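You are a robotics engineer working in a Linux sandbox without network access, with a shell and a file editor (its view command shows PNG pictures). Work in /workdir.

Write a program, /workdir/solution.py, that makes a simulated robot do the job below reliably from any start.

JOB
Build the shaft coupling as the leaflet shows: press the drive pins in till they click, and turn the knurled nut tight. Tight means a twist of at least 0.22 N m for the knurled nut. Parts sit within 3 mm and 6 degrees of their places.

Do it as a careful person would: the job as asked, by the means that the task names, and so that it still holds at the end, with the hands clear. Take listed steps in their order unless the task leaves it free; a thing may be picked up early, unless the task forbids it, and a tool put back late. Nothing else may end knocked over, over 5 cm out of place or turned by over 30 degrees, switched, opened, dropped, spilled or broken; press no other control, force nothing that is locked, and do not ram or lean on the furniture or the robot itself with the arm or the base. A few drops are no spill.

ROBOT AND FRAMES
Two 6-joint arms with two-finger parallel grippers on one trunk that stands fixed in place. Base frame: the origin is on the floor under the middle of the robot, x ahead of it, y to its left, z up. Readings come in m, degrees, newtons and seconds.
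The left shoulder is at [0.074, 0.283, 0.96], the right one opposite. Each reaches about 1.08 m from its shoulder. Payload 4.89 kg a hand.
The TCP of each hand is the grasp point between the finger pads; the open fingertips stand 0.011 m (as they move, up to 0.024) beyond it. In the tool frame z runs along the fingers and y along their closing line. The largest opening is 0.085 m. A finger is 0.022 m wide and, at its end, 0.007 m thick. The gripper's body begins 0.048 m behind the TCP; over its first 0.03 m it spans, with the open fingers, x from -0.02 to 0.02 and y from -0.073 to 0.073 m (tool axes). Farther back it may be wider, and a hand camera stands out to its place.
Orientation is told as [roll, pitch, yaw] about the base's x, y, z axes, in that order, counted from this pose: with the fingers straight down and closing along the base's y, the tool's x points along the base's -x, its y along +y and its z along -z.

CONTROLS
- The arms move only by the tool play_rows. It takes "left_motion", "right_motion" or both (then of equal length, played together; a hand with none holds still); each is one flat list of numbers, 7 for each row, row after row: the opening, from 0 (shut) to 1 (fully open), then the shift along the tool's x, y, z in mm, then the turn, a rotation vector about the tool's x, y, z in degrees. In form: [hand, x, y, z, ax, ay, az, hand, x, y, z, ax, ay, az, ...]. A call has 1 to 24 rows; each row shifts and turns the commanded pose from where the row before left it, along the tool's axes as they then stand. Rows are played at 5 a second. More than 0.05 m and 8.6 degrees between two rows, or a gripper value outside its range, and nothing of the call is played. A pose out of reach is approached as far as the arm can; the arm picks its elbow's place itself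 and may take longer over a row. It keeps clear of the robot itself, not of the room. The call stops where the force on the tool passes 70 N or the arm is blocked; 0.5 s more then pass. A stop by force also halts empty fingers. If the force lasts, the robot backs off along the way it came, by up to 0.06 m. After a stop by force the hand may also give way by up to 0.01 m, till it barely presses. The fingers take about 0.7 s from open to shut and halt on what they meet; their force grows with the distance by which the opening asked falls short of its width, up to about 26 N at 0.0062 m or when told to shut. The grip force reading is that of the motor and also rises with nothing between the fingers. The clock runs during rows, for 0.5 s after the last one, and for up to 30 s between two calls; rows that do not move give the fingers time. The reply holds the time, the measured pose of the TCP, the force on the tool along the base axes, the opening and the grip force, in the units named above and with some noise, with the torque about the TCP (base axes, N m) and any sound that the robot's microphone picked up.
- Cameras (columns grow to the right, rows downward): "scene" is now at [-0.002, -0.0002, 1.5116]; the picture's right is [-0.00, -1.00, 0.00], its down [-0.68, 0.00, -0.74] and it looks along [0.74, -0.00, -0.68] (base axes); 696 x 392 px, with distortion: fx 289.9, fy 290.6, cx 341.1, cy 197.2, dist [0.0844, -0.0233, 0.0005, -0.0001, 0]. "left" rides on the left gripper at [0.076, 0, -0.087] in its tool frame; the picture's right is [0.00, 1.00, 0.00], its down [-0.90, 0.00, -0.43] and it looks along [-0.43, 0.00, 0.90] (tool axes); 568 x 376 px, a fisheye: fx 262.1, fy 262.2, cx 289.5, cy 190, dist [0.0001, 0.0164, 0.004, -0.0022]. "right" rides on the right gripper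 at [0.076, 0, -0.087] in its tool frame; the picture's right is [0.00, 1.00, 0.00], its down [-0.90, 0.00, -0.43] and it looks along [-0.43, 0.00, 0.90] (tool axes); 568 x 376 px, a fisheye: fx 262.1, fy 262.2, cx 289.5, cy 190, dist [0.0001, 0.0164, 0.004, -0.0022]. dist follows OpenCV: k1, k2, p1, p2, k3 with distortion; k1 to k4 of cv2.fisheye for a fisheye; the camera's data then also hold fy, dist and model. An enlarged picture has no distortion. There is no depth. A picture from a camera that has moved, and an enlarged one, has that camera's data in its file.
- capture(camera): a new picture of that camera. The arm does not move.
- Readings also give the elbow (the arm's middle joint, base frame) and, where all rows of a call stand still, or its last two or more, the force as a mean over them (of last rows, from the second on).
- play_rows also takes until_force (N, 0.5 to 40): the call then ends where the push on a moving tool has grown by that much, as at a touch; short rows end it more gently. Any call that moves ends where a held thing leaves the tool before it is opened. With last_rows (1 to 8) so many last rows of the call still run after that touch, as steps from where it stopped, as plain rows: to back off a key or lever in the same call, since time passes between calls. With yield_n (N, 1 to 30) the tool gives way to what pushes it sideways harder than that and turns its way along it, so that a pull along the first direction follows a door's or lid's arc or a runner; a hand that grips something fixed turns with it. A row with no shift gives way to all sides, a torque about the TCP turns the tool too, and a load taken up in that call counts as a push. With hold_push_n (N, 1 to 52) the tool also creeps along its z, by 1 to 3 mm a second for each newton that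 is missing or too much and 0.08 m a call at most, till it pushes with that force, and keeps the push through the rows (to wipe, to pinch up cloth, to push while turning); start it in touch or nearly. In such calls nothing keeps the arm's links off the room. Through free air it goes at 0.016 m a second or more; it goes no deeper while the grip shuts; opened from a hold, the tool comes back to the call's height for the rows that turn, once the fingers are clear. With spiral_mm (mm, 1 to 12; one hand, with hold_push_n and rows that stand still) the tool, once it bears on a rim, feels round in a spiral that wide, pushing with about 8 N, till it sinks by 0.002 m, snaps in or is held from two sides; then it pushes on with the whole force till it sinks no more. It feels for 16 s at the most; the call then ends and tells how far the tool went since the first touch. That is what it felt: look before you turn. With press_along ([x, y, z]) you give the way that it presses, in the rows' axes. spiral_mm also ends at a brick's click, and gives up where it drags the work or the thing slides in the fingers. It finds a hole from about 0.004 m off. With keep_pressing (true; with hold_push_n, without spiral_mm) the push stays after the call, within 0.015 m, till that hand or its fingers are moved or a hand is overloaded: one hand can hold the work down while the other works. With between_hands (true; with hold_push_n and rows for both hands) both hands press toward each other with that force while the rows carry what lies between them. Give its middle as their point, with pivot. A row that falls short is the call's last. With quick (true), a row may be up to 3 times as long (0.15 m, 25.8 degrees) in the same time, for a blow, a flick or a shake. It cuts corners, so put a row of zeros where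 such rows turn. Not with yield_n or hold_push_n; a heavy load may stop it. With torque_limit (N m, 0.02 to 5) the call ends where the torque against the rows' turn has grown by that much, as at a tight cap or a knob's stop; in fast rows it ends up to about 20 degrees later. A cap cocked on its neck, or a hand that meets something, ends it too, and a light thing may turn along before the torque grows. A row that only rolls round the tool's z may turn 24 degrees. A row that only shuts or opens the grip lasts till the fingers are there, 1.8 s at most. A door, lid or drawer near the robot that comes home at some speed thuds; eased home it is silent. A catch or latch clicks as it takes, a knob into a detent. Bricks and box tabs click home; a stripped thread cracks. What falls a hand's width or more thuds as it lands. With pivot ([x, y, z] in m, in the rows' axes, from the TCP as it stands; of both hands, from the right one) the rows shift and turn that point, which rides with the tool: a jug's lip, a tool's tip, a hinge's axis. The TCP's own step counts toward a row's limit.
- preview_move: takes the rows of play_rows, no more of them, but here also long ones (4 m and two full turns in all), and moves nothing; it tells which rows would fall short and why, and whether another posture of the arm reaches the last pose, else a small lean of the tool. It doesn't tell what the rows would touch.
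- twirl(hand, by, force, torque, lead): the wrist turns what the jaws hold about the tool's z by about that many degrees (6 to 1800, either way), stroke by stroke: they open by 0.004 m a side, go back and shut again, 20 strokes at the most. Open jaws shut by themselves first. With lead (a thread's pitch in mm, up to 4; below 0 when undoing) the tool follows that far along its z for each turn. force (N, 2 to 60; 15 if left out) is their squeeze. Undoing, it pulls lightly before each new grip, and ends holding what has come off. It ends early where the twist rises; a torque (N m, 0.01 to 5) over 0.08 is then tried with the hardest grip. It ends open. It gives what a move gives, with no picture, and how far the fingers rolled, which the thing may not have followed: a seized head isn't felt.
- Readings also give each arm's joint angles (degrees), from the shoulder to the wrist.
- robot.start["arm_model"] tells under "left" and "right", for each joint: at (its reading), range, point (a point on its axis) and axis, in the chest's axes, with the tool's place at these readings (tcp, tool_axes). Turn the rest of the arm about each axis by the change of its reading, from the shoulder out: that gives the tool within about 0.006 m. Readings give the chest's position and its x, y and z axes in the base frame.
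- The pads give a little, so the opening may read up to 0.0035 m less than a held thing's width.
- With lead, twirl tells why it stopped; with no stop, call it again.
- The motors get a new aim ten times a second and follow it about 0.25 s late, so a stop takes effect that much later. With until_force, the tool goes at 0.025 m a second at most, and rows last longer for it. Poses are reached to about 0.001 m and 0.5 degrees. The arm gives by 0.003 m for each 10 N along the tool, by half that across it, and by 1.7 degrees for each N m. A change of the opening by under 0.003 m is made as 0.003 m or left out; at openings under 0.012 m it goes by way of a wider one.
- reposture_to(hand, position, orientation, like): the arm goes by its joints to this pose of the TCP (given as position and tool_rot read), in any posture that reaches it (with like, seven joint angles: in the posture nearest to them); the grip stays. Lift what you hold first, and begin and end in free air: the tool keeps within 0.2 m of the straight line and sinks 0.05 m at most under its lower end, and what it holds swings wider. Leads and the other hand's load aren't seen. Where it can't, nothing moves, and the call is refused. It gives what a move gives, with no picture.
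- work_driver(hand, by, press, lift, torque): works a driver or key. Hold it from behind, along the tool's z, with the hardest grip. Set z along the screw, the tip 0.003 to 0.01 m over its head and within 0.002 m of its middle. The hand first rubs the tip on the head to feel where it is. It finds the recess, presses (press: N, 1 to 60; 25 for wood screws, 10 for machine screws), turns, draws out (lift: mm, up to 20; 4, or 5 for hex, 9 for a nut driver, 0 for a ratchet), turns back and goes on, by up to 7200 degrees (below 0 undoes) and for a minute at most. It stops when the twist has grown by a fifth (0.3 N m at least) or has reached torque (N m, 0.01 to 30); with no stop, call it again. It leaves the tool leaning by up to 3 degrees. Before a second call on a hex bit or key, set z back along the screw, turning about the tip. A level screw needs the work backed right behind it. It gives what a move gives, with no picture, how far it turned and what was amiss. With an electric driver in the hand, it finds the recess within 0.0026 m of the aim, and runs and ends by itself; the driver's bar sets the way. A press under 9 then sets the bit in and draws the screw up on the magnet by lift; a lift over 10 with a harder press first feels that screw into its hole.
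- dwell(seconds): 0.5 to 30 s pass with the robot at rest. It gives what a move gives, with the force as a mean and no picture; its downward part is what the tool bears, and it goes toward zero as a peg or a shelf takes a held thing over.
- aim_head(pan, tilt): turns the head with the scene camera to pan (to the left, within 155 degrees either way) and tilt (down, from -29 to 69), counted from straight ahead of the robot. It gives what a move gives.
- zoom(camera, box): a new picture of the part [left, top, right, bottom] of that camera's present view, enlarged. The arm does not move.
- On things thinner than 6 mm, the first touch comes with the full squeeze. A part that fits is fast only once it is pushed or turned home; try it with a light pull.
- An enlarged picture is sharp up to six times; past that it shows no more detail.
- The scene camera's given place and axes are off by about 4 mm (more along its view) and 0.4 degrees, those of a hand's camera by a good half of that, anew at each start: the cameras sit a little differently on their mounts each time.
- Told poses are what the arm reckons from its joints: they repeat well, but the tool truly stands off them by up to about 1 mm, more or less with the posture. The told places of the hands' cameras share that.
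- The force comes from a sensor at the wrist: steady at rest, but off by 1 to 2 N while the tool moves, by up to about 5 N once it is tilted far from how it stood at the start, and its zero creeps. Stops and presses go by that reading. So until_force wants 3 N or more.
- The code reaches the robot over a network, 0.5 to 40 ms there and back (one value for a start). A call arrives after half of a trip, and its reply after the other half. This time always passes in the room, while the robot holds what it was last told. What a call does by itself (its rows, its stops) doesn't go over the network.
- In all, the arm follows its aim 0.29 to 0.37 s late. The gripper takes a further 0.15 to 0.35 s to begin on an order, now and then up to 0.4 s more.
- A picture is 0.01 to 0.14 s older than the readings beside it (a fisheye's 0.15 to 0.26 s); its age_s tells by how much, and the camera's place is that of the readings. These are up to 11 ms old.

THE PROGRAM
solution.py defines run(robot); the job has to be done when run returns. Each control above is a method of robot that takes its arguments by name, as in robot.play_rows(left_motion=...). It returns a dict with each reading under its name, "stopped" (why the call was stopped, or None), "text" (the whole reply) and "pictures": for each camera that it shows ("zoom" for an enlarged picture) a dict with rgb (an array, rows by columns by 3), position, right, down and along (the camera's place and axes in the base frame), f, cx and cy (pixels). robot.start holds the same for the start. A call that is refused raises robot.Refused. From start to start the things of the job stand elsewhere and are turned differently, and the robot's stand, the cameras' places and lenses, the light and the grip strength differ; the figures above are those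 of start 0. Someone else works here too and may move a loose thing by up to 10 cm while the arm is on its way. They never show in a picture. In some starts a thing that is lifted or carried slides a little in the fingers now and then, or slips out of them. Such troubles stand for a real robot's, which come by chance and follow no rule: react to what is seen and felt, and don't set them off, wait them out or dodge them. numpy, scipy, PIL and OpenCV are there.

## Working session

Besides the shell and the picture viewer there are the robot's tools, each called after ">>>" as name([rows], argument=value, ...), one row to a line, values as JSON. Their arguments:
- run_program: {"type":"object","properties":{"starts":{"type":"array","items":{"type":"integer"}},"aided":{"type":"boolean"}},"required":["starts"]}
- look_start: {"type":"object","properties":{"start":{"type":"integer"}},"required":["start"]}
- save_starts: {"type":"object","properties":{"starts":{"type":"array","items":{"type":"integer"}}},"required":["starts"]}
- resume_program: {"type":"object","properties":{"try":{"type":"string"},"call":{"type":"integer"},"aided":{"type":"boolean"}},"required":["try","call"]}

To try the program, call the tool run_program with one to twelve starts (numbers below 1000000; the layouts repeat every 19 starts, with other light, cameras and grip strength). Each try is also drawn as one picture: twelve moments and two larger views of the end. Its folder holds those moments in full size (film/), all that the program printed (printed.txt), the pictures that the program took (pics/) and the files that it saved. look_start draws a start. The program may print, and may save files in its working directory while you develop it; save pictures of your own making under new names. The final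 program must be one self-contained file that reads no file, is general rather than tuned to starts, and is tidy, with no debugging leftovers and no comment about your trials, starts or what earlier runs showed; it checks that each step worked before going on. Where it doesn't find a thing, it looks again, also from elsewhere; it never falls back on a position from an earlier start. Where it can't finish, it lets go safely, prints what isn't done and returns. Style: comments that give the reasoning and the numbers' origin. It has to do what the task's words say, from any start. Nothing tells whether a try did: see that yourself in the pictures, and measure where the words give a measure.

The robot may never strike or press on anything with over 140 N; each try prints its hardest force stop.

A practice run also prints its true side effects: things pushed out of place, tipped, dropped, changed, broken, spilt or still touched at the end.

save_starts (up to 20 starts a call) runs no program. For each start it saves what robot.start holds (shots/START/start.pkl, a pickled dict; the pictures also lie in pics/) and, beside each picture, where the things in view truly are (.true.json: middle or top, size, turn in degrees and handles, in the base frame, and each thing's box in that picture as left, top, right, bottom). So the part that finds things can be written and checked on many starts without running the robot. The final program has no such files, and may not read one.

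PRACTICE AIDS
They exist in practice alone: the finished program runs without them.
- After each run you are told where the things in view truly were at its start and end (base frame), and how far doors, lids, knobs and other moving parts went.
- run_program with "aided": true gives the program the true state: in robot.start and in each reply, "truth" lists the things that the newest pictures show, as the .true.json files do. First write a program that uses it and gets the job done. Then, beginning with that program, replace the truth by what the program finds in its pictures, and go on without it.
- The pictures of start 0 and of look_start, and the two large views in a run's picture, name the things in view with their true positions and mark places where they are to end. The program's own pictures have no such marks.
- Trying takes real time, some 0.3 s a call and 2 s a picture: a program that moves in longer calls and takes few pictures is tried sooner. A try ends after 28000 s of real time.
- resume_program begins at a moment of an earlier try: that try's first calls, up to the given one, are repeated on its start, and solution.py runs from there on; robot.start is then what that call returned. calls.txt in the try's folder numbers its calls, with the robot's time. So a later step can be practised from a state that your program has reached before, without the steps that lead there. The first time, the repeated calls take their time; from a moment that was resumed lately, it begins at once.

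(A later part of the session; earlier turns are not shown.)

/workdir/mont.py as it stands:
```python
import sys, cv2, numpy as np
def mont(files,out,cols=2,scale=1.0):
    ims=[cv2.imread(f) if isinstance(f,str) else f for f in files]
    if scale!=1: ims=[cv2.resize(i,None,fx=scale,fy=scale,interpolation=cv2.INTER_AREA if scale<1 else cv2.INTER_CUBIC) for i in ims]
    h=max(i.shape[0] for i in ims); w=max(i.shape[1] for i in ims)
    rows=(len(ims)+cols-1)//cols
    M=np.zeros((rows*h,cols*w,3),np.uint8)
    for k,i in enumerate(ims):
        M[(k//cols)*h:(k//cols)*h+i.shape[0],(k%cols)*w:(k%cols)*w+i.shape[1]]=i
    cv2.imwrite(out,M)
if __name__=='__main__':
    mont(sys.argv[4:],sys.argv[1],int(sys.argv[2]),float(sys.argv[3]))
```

```bash
cd /workdir; d=$(ls -d runs/023_start216); sed -n '/^\[130 /,/^\[175 /p' $d/log.txt | cut -c1-170; ls $d | grep -E '^v01[3-6]'; python3 mont.py tmp/m.png 4 0.7 $d/v013[0-9]_*.jpg $d/v014[0-9]_*.jpg $d/v015[0-9]_*.jpg
```

```text
[130 237s] coupling 0.76 [-0.17  0.16 -0.21] [0.   0.   0.02]
[130 237s] inspect 0.78 [0.1 0.  0.1]
[130 237s] == drive pin right tilt 0 cost 1.1 [0.744 0.091 0.761] 
[135 253s] sight known 0.66 [0.744 0.091 0.761] [0. 0. 1.]
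[135 253s] seen [-0.  -0.2  0. ] ('err', array([-0. , -0.8,  0.6]))
[139 261s] gripped 0.0116 43.8 [ 0.3  0.  -0.1] [-0.9  0.2  0.7]
[142 268s] held not seen 0.25
[143 268s] coupling 0.68 [ 0.67 -0.64  1.27] [ 0.    0.   -0.04]
[144 269s] NOT IN
[147 272s] held not seen 0.25
[148 272s] coupling 0.69 [0.03 0.12 0.1 ] [ 0.    0.   -0.02]
[149 274s] NOT IN
[152 276s] held 0.30 [ 0.  -0.1  6.2] [ -0.  -13.5   0. ]
[154 279s] held 0.31 [-4.2  0.3  9.2] [-0.2 13.8 -0.1]
[156 281s] held 0.34 [-4.2 -0.1  2.8] [ 0. -8. -0.]
[156 281s] PUT ASIDE
[158 285s] held 0.31 [-0.1  0.1  0.2] [0.2 1.2 0. ]
[164 294s] == drive pin right tilt 0 cost 0.3 [ 0.76  -0.23   0.761] 
[166 295s] sight known 0.65 [ 0.752 -0.229  0.761] [0. 0. 1.]
[166 295s] seen [-7.6  1.  -0. ] ('err', array([ 0.4, -1. ,  0.6]))
[170 302s] gripped 0.0116 43.6 [-0.2  0.   0.2] [0.  0.5 0. ]
[173 307s] held 0.68 [ 0.1 -0.2  0. ] [-0.2 -0.1  0. ]
[174 307s] coupling 0.72 [-0.06 -0.02 -0.01] [ 0.    0.   -0.02]
[176 312s] lowered True left 6.2 short 0.0 miss [ 0.6 -0.2] [ 0.7  0.9 -2.8] 
[177 314s] pressed 22 False -6.4 [-6.8 -2.1 21.5] heard: snap
[181 319s] coupling 0.71 [ 0.31  0.04 -0.15] [ 0.  0. -0.]
[181 319s] inspect 0.73 [0.2 0.1 0.2]
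[181 319s] == rubber bush right tilt 20 cost 2.9 [ 0.958 -0.051  0.752] 
[183 324s] sight known 0.94 [ 0.958 -0.052  0.752] [0. 0. 1.]
[183 324s] seen [-0.  -0.2  0.3] ('err', array([ 0.3, -0.5,  0.9]))
[189 335s] force 2.9
[192 339s]    * play_rows stopped in row 1 (right hand): the held thing left the tool; the commanded pose is now the measured one [] []
[196 343s] force 1.2
[196 343s] gripped 0.0204 1.4 [ 0.5 -0.7  0.3] [-0.3  1.6  0.4]
[199 349s] held 0.80 [-1.2  0.5  0.2] [ 0.1  0.3 -0. ]
[200 349s] coupling 0.60 [0.04 0.41 0.28] [0.   0.   0.02]
[202 354s] lowered False left -0.7 short 0.0 miss [0.3 0.2] [-1.3  1.2  1.5] 
[206 358s] coupling 0.61 [-0.09 -0.11 -0.12] [0.   0.   0.04]
[206 358s] inspect 0.93 [ 0.3 -0.1 -0.1]
[206 358s] == rubber bush left tilt 0 cost 1.3 [0.841 0.36  0.752] 
[210 371s] sight known 0.88 [0.839 0.359 0.751] [0. 0. 1.]
[210 371s] seen [-1.9 -1.6 -0.4] ('err', array([-0.6, -0.1,  0.2]))
[217 382s] force 2.6
[223 389s] force 1.3
[223 389s] gripped 0.02 1.4 [-0.3  0.6 -0. ] [ 0.  -0.6 -0.3]
[226 396s] held 0.84 [-1.4 -0.4  1.2] [-0.  -0.1  0. ]
[227 396s] coupling 0.71 [-0.71 -0.1  -1.26] [0.   0.   0.04]
[230 402s] lowered False left 0.0 short 0.0 miss [-0.4 -0.6] [3.  0.  1.6] 
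[234 406s] coupling 0.74 [-0.09 -0.07  0.18] [ 0.    0.   -0.06]
[234 406s] inspect 0.93 [-0.7 -0.3 -0.4]
[234 406s] == rubber bush left tilt 0 cost 0.9 [0.707 0.163 0.752] 
[236 412s] sight known 0.87 [0.707 0.162 0.751] [0. 0. 1.]
[236 412s] seen [-0.9 -0.6 -0.4] ('err', array([-0.5, -0.7,  0.1]))
[242 420s] force 2.1
[245 426s]    * play_rows stopped in row 1 (left hand): the held thing left the tool; the commanded pose is now the measured one [] []
[249 429s] force 3.3
[252 433s] gripped 0.0204 3.3 [-0.2 -0.2  0.1] [-0.1 -0.6 -0.1]
[255 439s] held 0.71 [-0.3 -0.3  0.8] [0.  0.2 0. ]
[256 439s] coupling 0.73 [-0.19  0.24 -0.08] [0.   0.   0.06]
[259 444s] lowered True left 19.6 short 0.0 miss [ 0.4 -0.4] [ 0.6  0.2 -0.5] 
[260 445s] lowered True left 18.2 short 0.0 miss [-0.1 -0.2] [ 0.5 -0.5 -1.7] 
[261 446s] lowered True left 16.3 short 0.0 miss [-0.   0.2] [ 0.7 -0.9 -2.8] 
[265 451s] coupling 0.79 [0.09 0.05 0.05] [ 0.    0.   -0.08]
[265 451s] inspect 0.94 [-0.8  0.1  0.2]
[265 451s] == rubber bush left tilt 0 cost 1.0 [0.591 0.111 0.752] 
[267 456s] sight known 0.91 [0.592 0.111 0.751] [0. 0. 1.]
[267 456s] seen [ 0.3  0.2 -0.6] ('err', array([-0.2,  0. , -0. ]))
[273 465s] force 4.0
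[279 472s] force 1.1
[279 472s] gripped 0.0204 1.3 [-0.3 -0.1 -0.1] [ 0.2 -0.3  0.1]
[282 478s] held 0.89 [ 0.  -0.2  0.6] [-0.  -0.2  0. ]
[283 478s] coupling 0.80 [ 0.08 -0.1   0.05] [0. 0. 0.]
[286 484s] lowered False left -2.0 short 0.0 miss [-0.2 -0.1] [ 0.1 -0.6 -0.3] 
[290 489s] coupling 0.82 [-0.06 -0.06 -0.06] [0.   0.   0.01]
[290 489s] inspect 0.95 [ 0.2 -0.  -0.2]
[290 489s] == rubber bush left tilt 0 cost 1.1 [0.703 0.089 0.752] 
[292 494s] sight known 0.91 [0.702 0.088 0.751] [0. 0. 1.]
[292 494s] seen [-0.7 -0.6 -0.3] ('err', array([ 0. , -1. ,  0.3]))
[299 505s] force 2.8
[305 512s] force 1.3
[305 512s] gripped 0.02 1.5 [-0.5 -0.1  0.7] [ 0.3 -0.2 -0.1]
[308 517s] held 0.88 [ 0.  -0.   0.3] [-0.1  0.3 -0. ]
[309 517s] coupling 0.75 [ 0.22 -0.17  0.01] [ 0.    0.   -0.05]
[313 524s] lowered False left 0.0 short 0.0 miss [0.4 0.1] [ 0.4 -0.9  2.2] 
[317 529s] coupling 0.77 [0.43 0.04 0.04] [ 0.    0.   -0.03]
[317 529s] inspect 0.96 [ 0.4 -0.2  0. ]
[317 529s] == rubber bush right tilt 0 cost 1.7 [0.648 0.062 0.752] 
[322 545s] sight known 0.88 [0.648 0.062 0.751] [0. 0. 1.]
[322 545s] seen [ 0.4  0.  -0.1] ('err', array([ 0.5, -0.5,  0.5]))
[328 555s] force 3.3
[334 562s] force 1.3
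[334 562s] gripped 0.0196 1.6 [0.7 0.3 0.4] [ 0.7 -0.2  0.5]
[336 566s] INJECT rubber bush [-0.056  0.053  0.139]
[337 568s]    * play_rows  ['heard: thud'] []
[337 568s] LOST at [ 0.762 -0.027  0.92 ]
[342 576s] around [0, 1, 1, 1, 1, 1, 1] [] strange [array([0.76, 0.03, 0.75])]
[342 576s] == rubber bush right tilt -50 cost 8.7 [0.727 0.001 0.756] 
[344 581s] sight known 0.94 [0.727 0.001 0.756] [0. 0. 1.]
[344 581s] seen [ 0.7 -0.3  0.3] ('err', array([ 0.2, -0.1,  0.8]))
[349 589s] gripped 0.0204 3.8 [-0.6  0.1  0.4] [-5.7  0.7  6.3]
[353 601s] held 0.75 [-0.5 -0.4  2. ] [-0.1 -7.4 -0.1]
[355 604s] held 0.80 [-0.4  0.1  0.4] [-0.  0. -0.]
[356 604s] coupling 0.81 [-0.05  0.77  0.93] [ 0.    0.   -0.01]
[358 608s] lowered True left 17.9 short 0.0 miss [ 0.3 -0.6] [-4.4  0.3 -2.8] 
[359 610s] lowered True left 15.7 short 0.0 miss [ 0.3 -1. ] [-4.1  1.4 -2.2] 
[360 611s] lowered True left 7.2 short 0.0 miss [ 0.1 -0.3] [-3.9  1.8 -1.1] 
[364 616s] coupling 0.83 [ 0.12 -0.19  0.18] [ 0.    0.   -0.01]
[364 616s] inspect 0.94 [0.4 0.2 0.6]
[364 616s] == spacer ring right tilt 0 cost 6.0 [ 0.614 -0.147  0.746] 
[366 624s] sight known 0.93 [ 0.614 -0.147  0.746] [0. 0. 1.]
[366 624s] seen [0.4 0.2 0.1] ('err', array([0.1, 0.2, 0.7]))
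[370 631s] gripped 0.0377 43.6 [ 0.1 -0.8  0.7] [0.  0.4 0.9]
[373 636s] held 0.86 [-0.1  0.1 -0. ] [-0.1 -0.1 -0. ]
[374 636s] coupling 0.85 [ 0.08 -0.68 -0.31] [0.   0.   0.03]
[378 646s] lowered False left 7.0 short 0.008 miss [0.1 0.5] [0.2 0.6 0. ] 
[382 651s] coupling 0.85 [-0.    0.04  0.04] [ 0.    0.   -0.02]
[382 651s] inspect 0.81 [ 0.4  0.2 -0.1]
[382 651s] == hub flange right tilt 0 cost 1.4 [ 0.892 -0.238  0.759] 
[384 654s] sight known 0.78 [ 0.891 -0.238  0.759] [0. 0. 1.]
[384 654s] seen [-1.1  0.6  0.6] ('err', array([-0. , -0.9,  1.2]))
[388 662s] gripped 0.048 43.5 [ 0.2 -0.   0.2] [-1.1  0.4  3.6]
[391 666s] held 0.65 [-0.5 -0.3  0. ] [-0.5 -0.6  0.4]
[392 666s] coupling 0.82 [ 0.17 -0.15  0.03] [0.   0.   0.04]
[397 678s] lowered False left 3.9 short 0.004 miss [ 0.3 -0.3] [ 0.1  0.1 -3. ] 
[402 683s] coupling 0.76 [-0.14  0.15  0.07] [ 0.  0. -0.]
[402 683s] inspect 0.77 [ 0.  -0.1  0.9]
[402 683s] == collared bush right tilt 0 cost 1.9 [ 0.661 -0.213  0.76 ] 
[404 688s] sight known 0.86 [ 0.662 -0.213  0.759] [0. 0. 1.]
[404 688s] seen [ 0.7 -0.  -0.2] ('err', array([ 0.5, -0.7,  0.4]))
[408 696s] gripped 0.04 43.6 [-0.6 -0.2  0.3] [-0.7  0.4  0.5]
[411 701s] held 0.85 [ 0.1  0.1 -0.1] [-0.1 -0.2  0. ]
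[412 701s] coupling 0.78 [ 0.03  0.12 -0.25] [ 0.    0.   -0.04]
[415 709s] lowered False left 3.9 short 0.004 miss [0.1 0. ] [ 0.2  0.2 -0.8] 
[419 713s] coupling 0.79 [-0.12 -0.01  0.61] [0.   0.   0.02]
[419 713s] inspect 0.83 [ 0.2  0.  -0.1]
[419 713s] == thick washer right tilt 0 cost 1.3 [ 0.642 -0.47   0.745] 
[421 719s] sight known 0.76 [ 0.643 -0.469  0.745] [0. 0. 1.]
[421 719s] seen [ 1.3  0.6 -0.1] ('err', array([-0.6,  0. ,  1. ]))
[425 727s] gripped 0.0356 43.9 [-0.2 -0.  -0.1] [ 0.  -0.1  0.6]
[427 731s] INJECT thick washer [-0.053 -0.163  0.07 ]
[428 733s]    * play_rows  ['heard: thud'] []
[428 733s] LOST at [ 0.742 -0.166  0.861]
[433 741s] around [0, 0, 0, 0, 0, 1, 1] [] strange [array([ 0.72, -0.09,  0.75]), array([ 0.85, -0.14,  0.75])]
[433 741s] == thick washer right tilt 0 cost 1.3 [ 0.73  -0.205  0.745] 
[435 745s] sight known 0.71 [ 0.731 -0.205  0.745] [0. 0. 1.]
[435 745s] seen [ 0.2 -0.  -0. ] ('err', array([-0.4, -0.9,  1. ]))
[439 751s] gripped 0.0356 43.7 [-0.  -0.4  0.3] [ 0.2 -0.3  1. ]
[442 756s] held 0.82 [-0.2 -0.2 -0.4] [-0.  -0.2 -0. ]
[443 756s] coupling 0.79 [-0.03 -0.03 -0.13] [ 0.  0. -0.]
[445 761s] lowered False left 0.0 short 0.0 miss [0.4 0.2] [ 0.1 -0.5  2. ] 
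[449 767s] coupling 0.81 [0.29 0.03 0.06] [ 0.  0. -0.]
[449 767s] inspect 0.83 [ 0.4  0.4 -0.3]
[449 767s] INJECT FLIP
[449 767s] == knurled nut right tilt 125 cost 11.1 [ 0.713 -0.346  0.749] SPOT [ 0.708 -0.319  0.757]
[451 772s] sight known 0.48 [ 0.714 -0.346  0.749] [ 0.  0. -1.]
[451 772s] seen [0.8 0.  0.7] 
[456 782s] gripped 0.0336 42.5 [0.2 0.1 0.2] [-3.1  2.4 -0.7]
[459 787s] held 0.69 [ 0.6 -0.5 -0.7] [-0.  0.  0.]
[465 796s] == knurled nut right tilt 30 cost 3.8 [ 0.7   -0.32   0.757] SPOT [ 0.67  -0.32   0.741]
[467 800s] sight known 0.49 [ 0.699 -0.32   0.758] [ 0.31 -0.95  0.  ]
[467 800s] seen [-1.3 -0.1  0.3] 
[473 810s] gripped 0.0328 43.6 [ 0.8 -0.2 -0.4] [-4.6  2.1 -1.7]
[476 815s] held 0.77 [-0.3  0.  -2. ] [-0.  -0.2  0. ]
[482 825s] == knurled nut right tilt 0 cost 0.7 [ 0.67  -0.32   0.749] 
[484 828s] sight known 0.64 [ 0.67  -0.321  0.749] [0. 0. 1.]
[484 828s] seen [ 0.4 -0.5  0.3] 
[489 835s] gripped 0.0328 43.9 [-0.2 -0.3  0.6] [-0.1 -0.6  0.9]
[492 841s] held 0.64 [0.7 0.1 3.4] [-0.2  0.3 -0. ]
[494 843s] held 0.65 [-0.1 -0.3  0.4] [-0. -0.  0.]
[495 843s] coupling 0.78 [-0.09 -0.04 -0.39] [0.   0.   0.03]
[497 848s] lowered True left 0.9 short 0.0 miss [-0.2 -0.3] [-1.  -0.1  0.1] 
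[497 848s] NOT IN
[498 850s] PUT ASIDE
[504 866s] == knurled nut right tilt 125 cost 11.1 [ 0.775 -0.23   0.749] SPOT [ 0.753 -0.228  0.757]
[506 870s] sight known 0.52 [ 0.775 -0.23   0.749] [-0. -0. -1.]
[506 870s] seen [0.5 0.3 0.5] 
[510 876s] gripped 0.0336 43.9 [ 0.2 -0.   0.2] [-3.6  1.  -1.7]
[513 882s] held 0.65 [ 0.5 -0.4 -1.4] [ 0.  -0.1 -0. ]
[519 892s] == knurled nut right tilt 30 cost 3.8 [ 0.745 -0.23   0.757] SPOT [ 0.715 -0.23   0.741]
[521 896s] sight known 0.51 [ 0.735 -0.236  0.758] [ 0.42 -0.91  0.  ]
[521 896s] seen [-10.1  -6.1   0.4] 
[526 904s] gripped 0.034 44.3 [ 0.3 -0.3  0.2] [-4.8  0.8 -1.3]
[529 910s] held 0.79 [ 0.8 -0.1 -2.4] [-0. -0.  0.]
[535 918s] == knurled nut right tilt 0 cost 0.7 [ 0.715 -0.23   0.749] 
[537 921s] sight known 0.65 [ 0.716 -0.231  0.749] [0. 0. 1.]
[537 921s] seen [ 0.9 -0.6  0.3] 
[543 930s] gripped 0.034 43.6 [ 0.2  0.3 -0.3] [-0.4  0.2  1.3]
[546 936s] held 0.67 [ 0.  -0.2 -0.6] [ 0.1  0.1 -0. ]
[547 936s] coupling 0.77 [ 0.04 -0.24 -0.05] [ 0.    0.   -0.01]
[549 940s] lowered True left 11.1 short 0.0 miss [-0.2  0.1] [-0.1  0.2  0.6] 
[550 1008s] twirl 1020.0 None
[551 1076s] twirl 900.0 None
[552 1114s] twirl 252.0 the twist at the wrist rose to the torque asked for
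[555 1117s] coupling 0.80 [0.18 0.4  0.02] [ 0.    0.   -0.06]
[555 1117s] inspect 0.61 [-0.5 -0.1  0.3]
v0130_inspect.jpg
v0135_sight.jpg
v0142_held.jpg
v0143_over.jpg
v0147_held.jpg
v0148_over.jpg
v0152_held.jpg
v0154_held.jpg
v0156_held.jpg
v0158_held.jpg
v0166_sight.jpg
```

View /workdir/tmp/m.png

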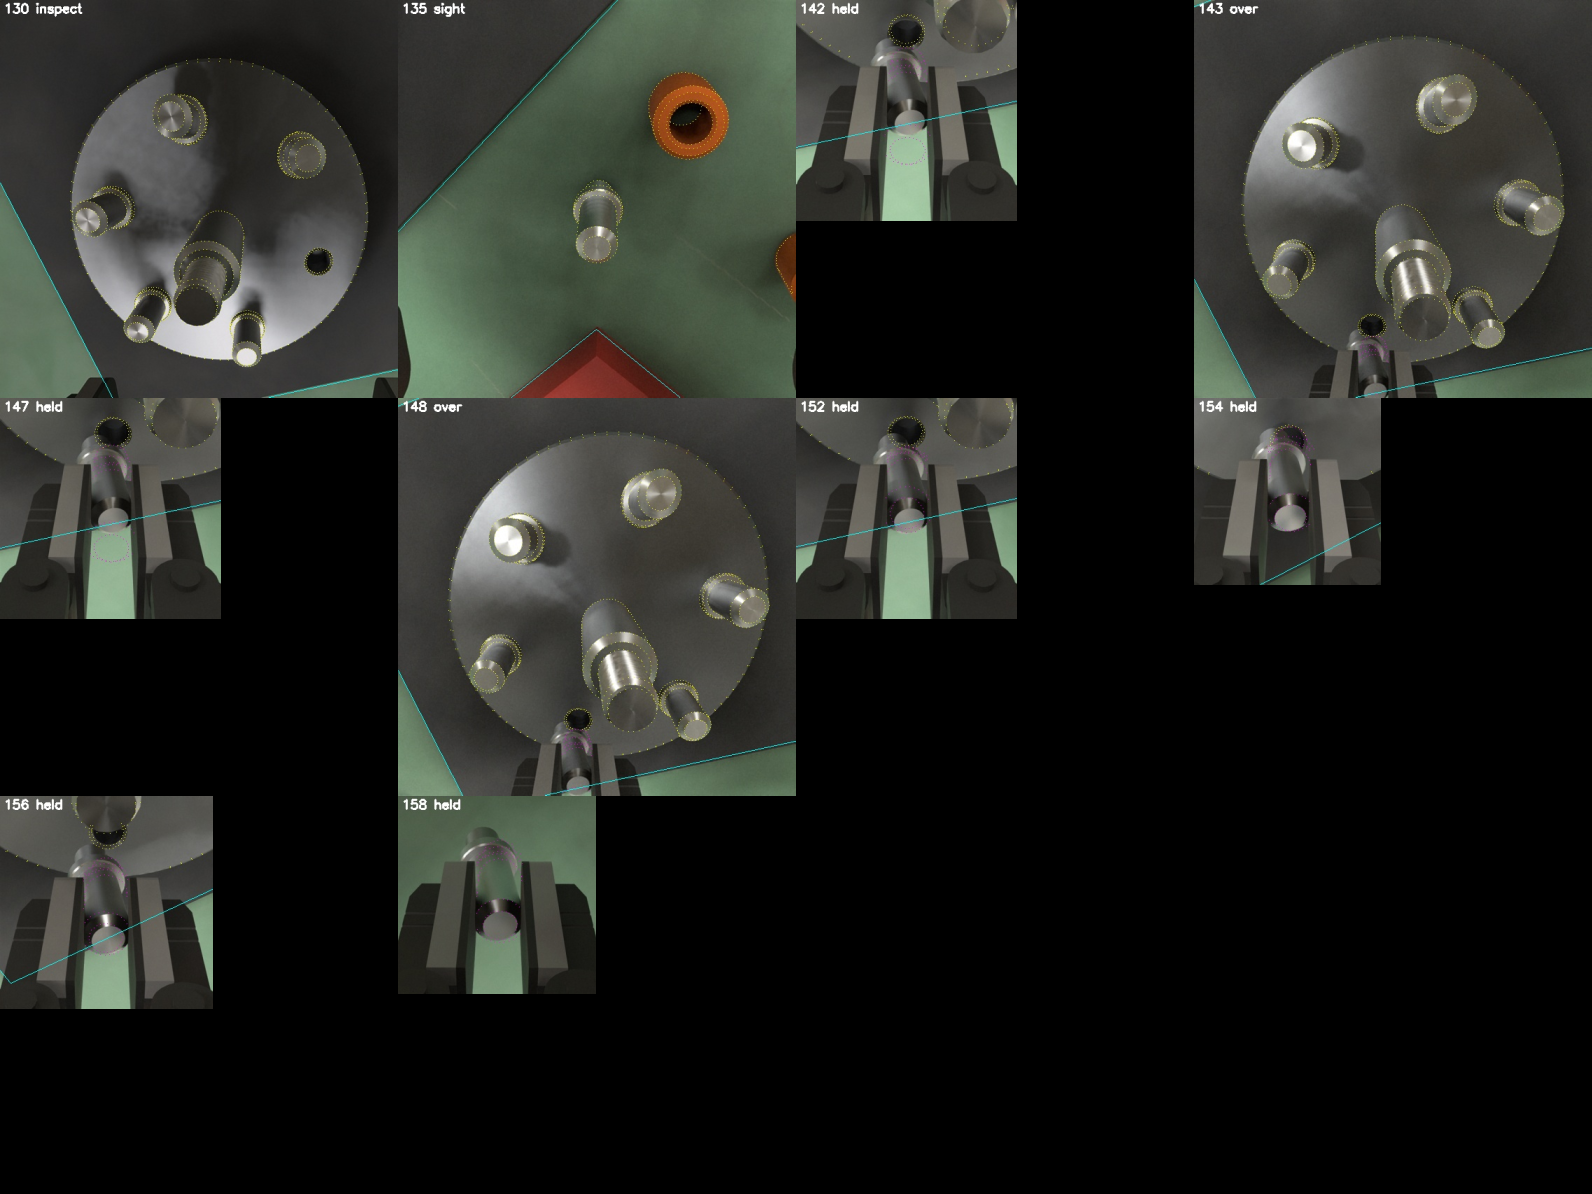

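```bash
cd /workdir; cat dev/t_held.py; cat dev/load.py; cp -r src tmp/src_023; grep -n "twirl\|NOT IN\|lowered\|LOST\|INJECT\|find\|==" runs/023_start213/log.txt | tail -32 | cut -c1-200; grep -A12 "twirl\|fingers rolled" runs/023_start213/texts.txt | grep -i "stopped\|rolled\|gripper_width\|right_position\|left_position" | cut -c1-220 | head -30
```

```text
exec(open('dev/state.py').read())
def dev_view(*a): pass
def dbg(*a): global LAST; LAST=a
import collections
files=sorted(glob.glob('runs/%s*/s*_held.pkl'%sys.argv[1])); res=collections.defaultdict(list)
for f in files:
  for px in [float(a) for a in sys.argv[2:]]:
    job,v=restore(f,0.125/(px*MM)); 
    if not job.held: continue
    arm=[a for a in job.arms if not a.parked][0]; arm.look=lambda p: v; arm.width=arm.opening
    ref=job.held[0].moved(inverse(arm.T)); rng=np.random.default_rng(1); out=[]
    for k in range(4):
        d=(Z*rng.uniform(0,7)*(k>1)+rng.normal(0,.8,3))*MM@arm.T[:3,:3]
        g=ref.moved(turned(np.eye(4),rot(Y*rng.normal(0,1)),ref.middle)).moved(pose(d)); arm.held=g.moved(pose([0,-g.middle[1],0]))
        try: job.measure_held(arm); out.append((float(LAST[1]) if LAST[0]=='held' else 0,arm.held.foot,arm.held.axis))
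        except Lost: out.append((0,ref.foot+1,ref.axis))
    b=max(out,key=lambda o:o[0]); dev=[np.linalg.norm(o[1]-b[1])/MM for o in out]
    res[ref.kind,px].append((b[0],min(o[0] for o in out),max(dev)))
    if max(dev)>1.5 or b[0]<.45: print(f[5:],px,ref.kind,[o[0] for o in out],np.round(dev,1))
for k,r in sorted(res.items()):
    r=np.array(r); print(k,len(r),'best med %.2f min %.2f; worst %.2f; spread med %.2f max %.2f'%(np.median(r[:,0]),r[:,0].min(),r[:,1].min(),np.median(r[:,2]),r[:,2].max()))
import glob,pickle,sys
sys.path.insert(0,'/workdir')
exec(''.join(open(f).read() for f in sorted(glob.glob('/workdir/src/[a-z]_*.py'))))
from mont import mont
261:[610 1152s] == thick washer right tilt 0 cost 1.3 [ 0.708 -0.212  0.744] 
267:[622 1172s] lowered False left -0.8 short 0.0 miss [-0.1 -0.3] [0.1 0.8 1. ] 
270:[626 1177s] INJECT FLIP
271:[626 1177s] == knurled nut right tilt 125 cost 11.4 [ 0.934 -0.418  0.748] SPOT [ 0.813 -0.425  0.756]
276:[644 1207s] == knurled nut right tilt 30 cost 3.8 [ 0.805 -0.425  0.756] SPOT [ 0.775 -0.425  0.74 ]
281:[661 1234s] == knurled nut right tilt 0 cost 0.7 [ 0.775 -0.425  0.748] 
286:[671 1249s] LOST at [ 0.777 -0.29   0.838]
288:[676 1256s] == knurled nut right tilt 0 cost 0.7 [ 0.776 -0.356  0.748] 
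294:[692 1280s] lowered True left 11.3 short 0.0 miss [-0.  0.] [-0.3  0.9 -0.1] 
295:[693 1300s] twirl 120.0 the grip shut on nothing
296:[694 1302s] twirl 0.0 the jaws are shut, and hold nothing
300:[707 1313s] == knurled nut right tilt -10 cost 3.4 [ 0.881 -0.001  0.748] SPOT [ 0.775 -0.185  0.74 ]
306:[724 1339s] find [0, 0, 0, 0, 0, 0, 0] [] strange []
309:[726 1349s] find [0, 0, 0, 0, 0, 0, 0] [] strange []
312:[729 1363s] find [0, 0, 0, 0, 0, 0, 1] [('knurled nut', array([0.78 , 0.001, 0.836]), array([-0.  , -0.01,  1.  ]))] strange [array([ 0.86, -0.09,  0.75])]
313:[729 1363s] == knurled nut right tilt 0 cost 0.5 [0.78  0.001 0.836] 
317:[738 1391s] twirl -250.0 it has come off its thread and is still held
320:[744 1399s] lowered False left 0.4 short 0.0 miss [ 0.3 -0.4] [-0.5  0.7  1.6] 
321:[744 1399s] NOT IN
323:[751 1416s] == knurled nut right tilt 125 cost 11.3 [ 0.806 -0.322  0.748] SPOT [ 0.783 -0.319  0.756]
328:[766 1441s] == knurled nut right tilt -50 cost 5.6 [ 0.775 -0.32   0.756] SPOT [ 0.745 -0.32   0.74 ]
333:[776 1459s] LOST at [ 0.775 -0.3    0.822]
335:[781 1467s] == knurled nut right tilt 0 cost 0.7 [ 0.75  -0.393  0.748] 
341:[793 1488s] lowered False left 0.1 short 0.0 miss [0.1 0.6] [0.  0.3 1.3] 
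342:[793 1488s] NOT IN
344:[800 1505s] == knurled nut right tilt 125 cost 11.0 [ 0.805 -0.32   0.748] SPOT [ 0.783 -0.319  0.756]
349:[817 1531s] == knurled nut right tilt 30 cost 3.8 [ 0.775 -0.32   0.756] SPOT [ 0.745 -0.32   0.74 ]
355:[834 1559s] == knurled nut right tilt 0 cost 0.7 [ 0.745 -0.32   0.748] 
361:[850 1582s] lowered True left 10.8 short 0.0 miss [-0.1  0.1] [-0.5  1.4  0.9] 
362:[851 1648s] twirl 960.0 None
363:[852 1712s] twirl 890.0 None
364:[853 1750s] twirl 318.0 the twist at the wrist rose to the torque asked for
fingers rolled: 120.0
stopped: the grip shut on nothing
left_position: [0.4197, 0.56, 0.9988]
left_gripper_width: 0.0853
fingers rolled: 0.0
stopped: the jaws are shut, and hold nothing
left_position: [0.4198, 0.56, 0.9988]
left_gripper_width: 0.0853
fingers rolled: -250.0
stopped: it has come off its thread and is still held
left_position: [0.4198, 0.5599, 0.9986]
left_gripper_width: 0.0853
fingers rolled: 960.0
left_position: [0.4198, 0.5599, 0.9986]
left_gripper_width: 0.0853
fingers rolled: 890.0
left_position: [0.4198, 0.5599, 0.9986]
left_gripper_width: 0.0853
fingers rolled: 318.0
stopped: the twist at the wrist rose to the torque asked for
```

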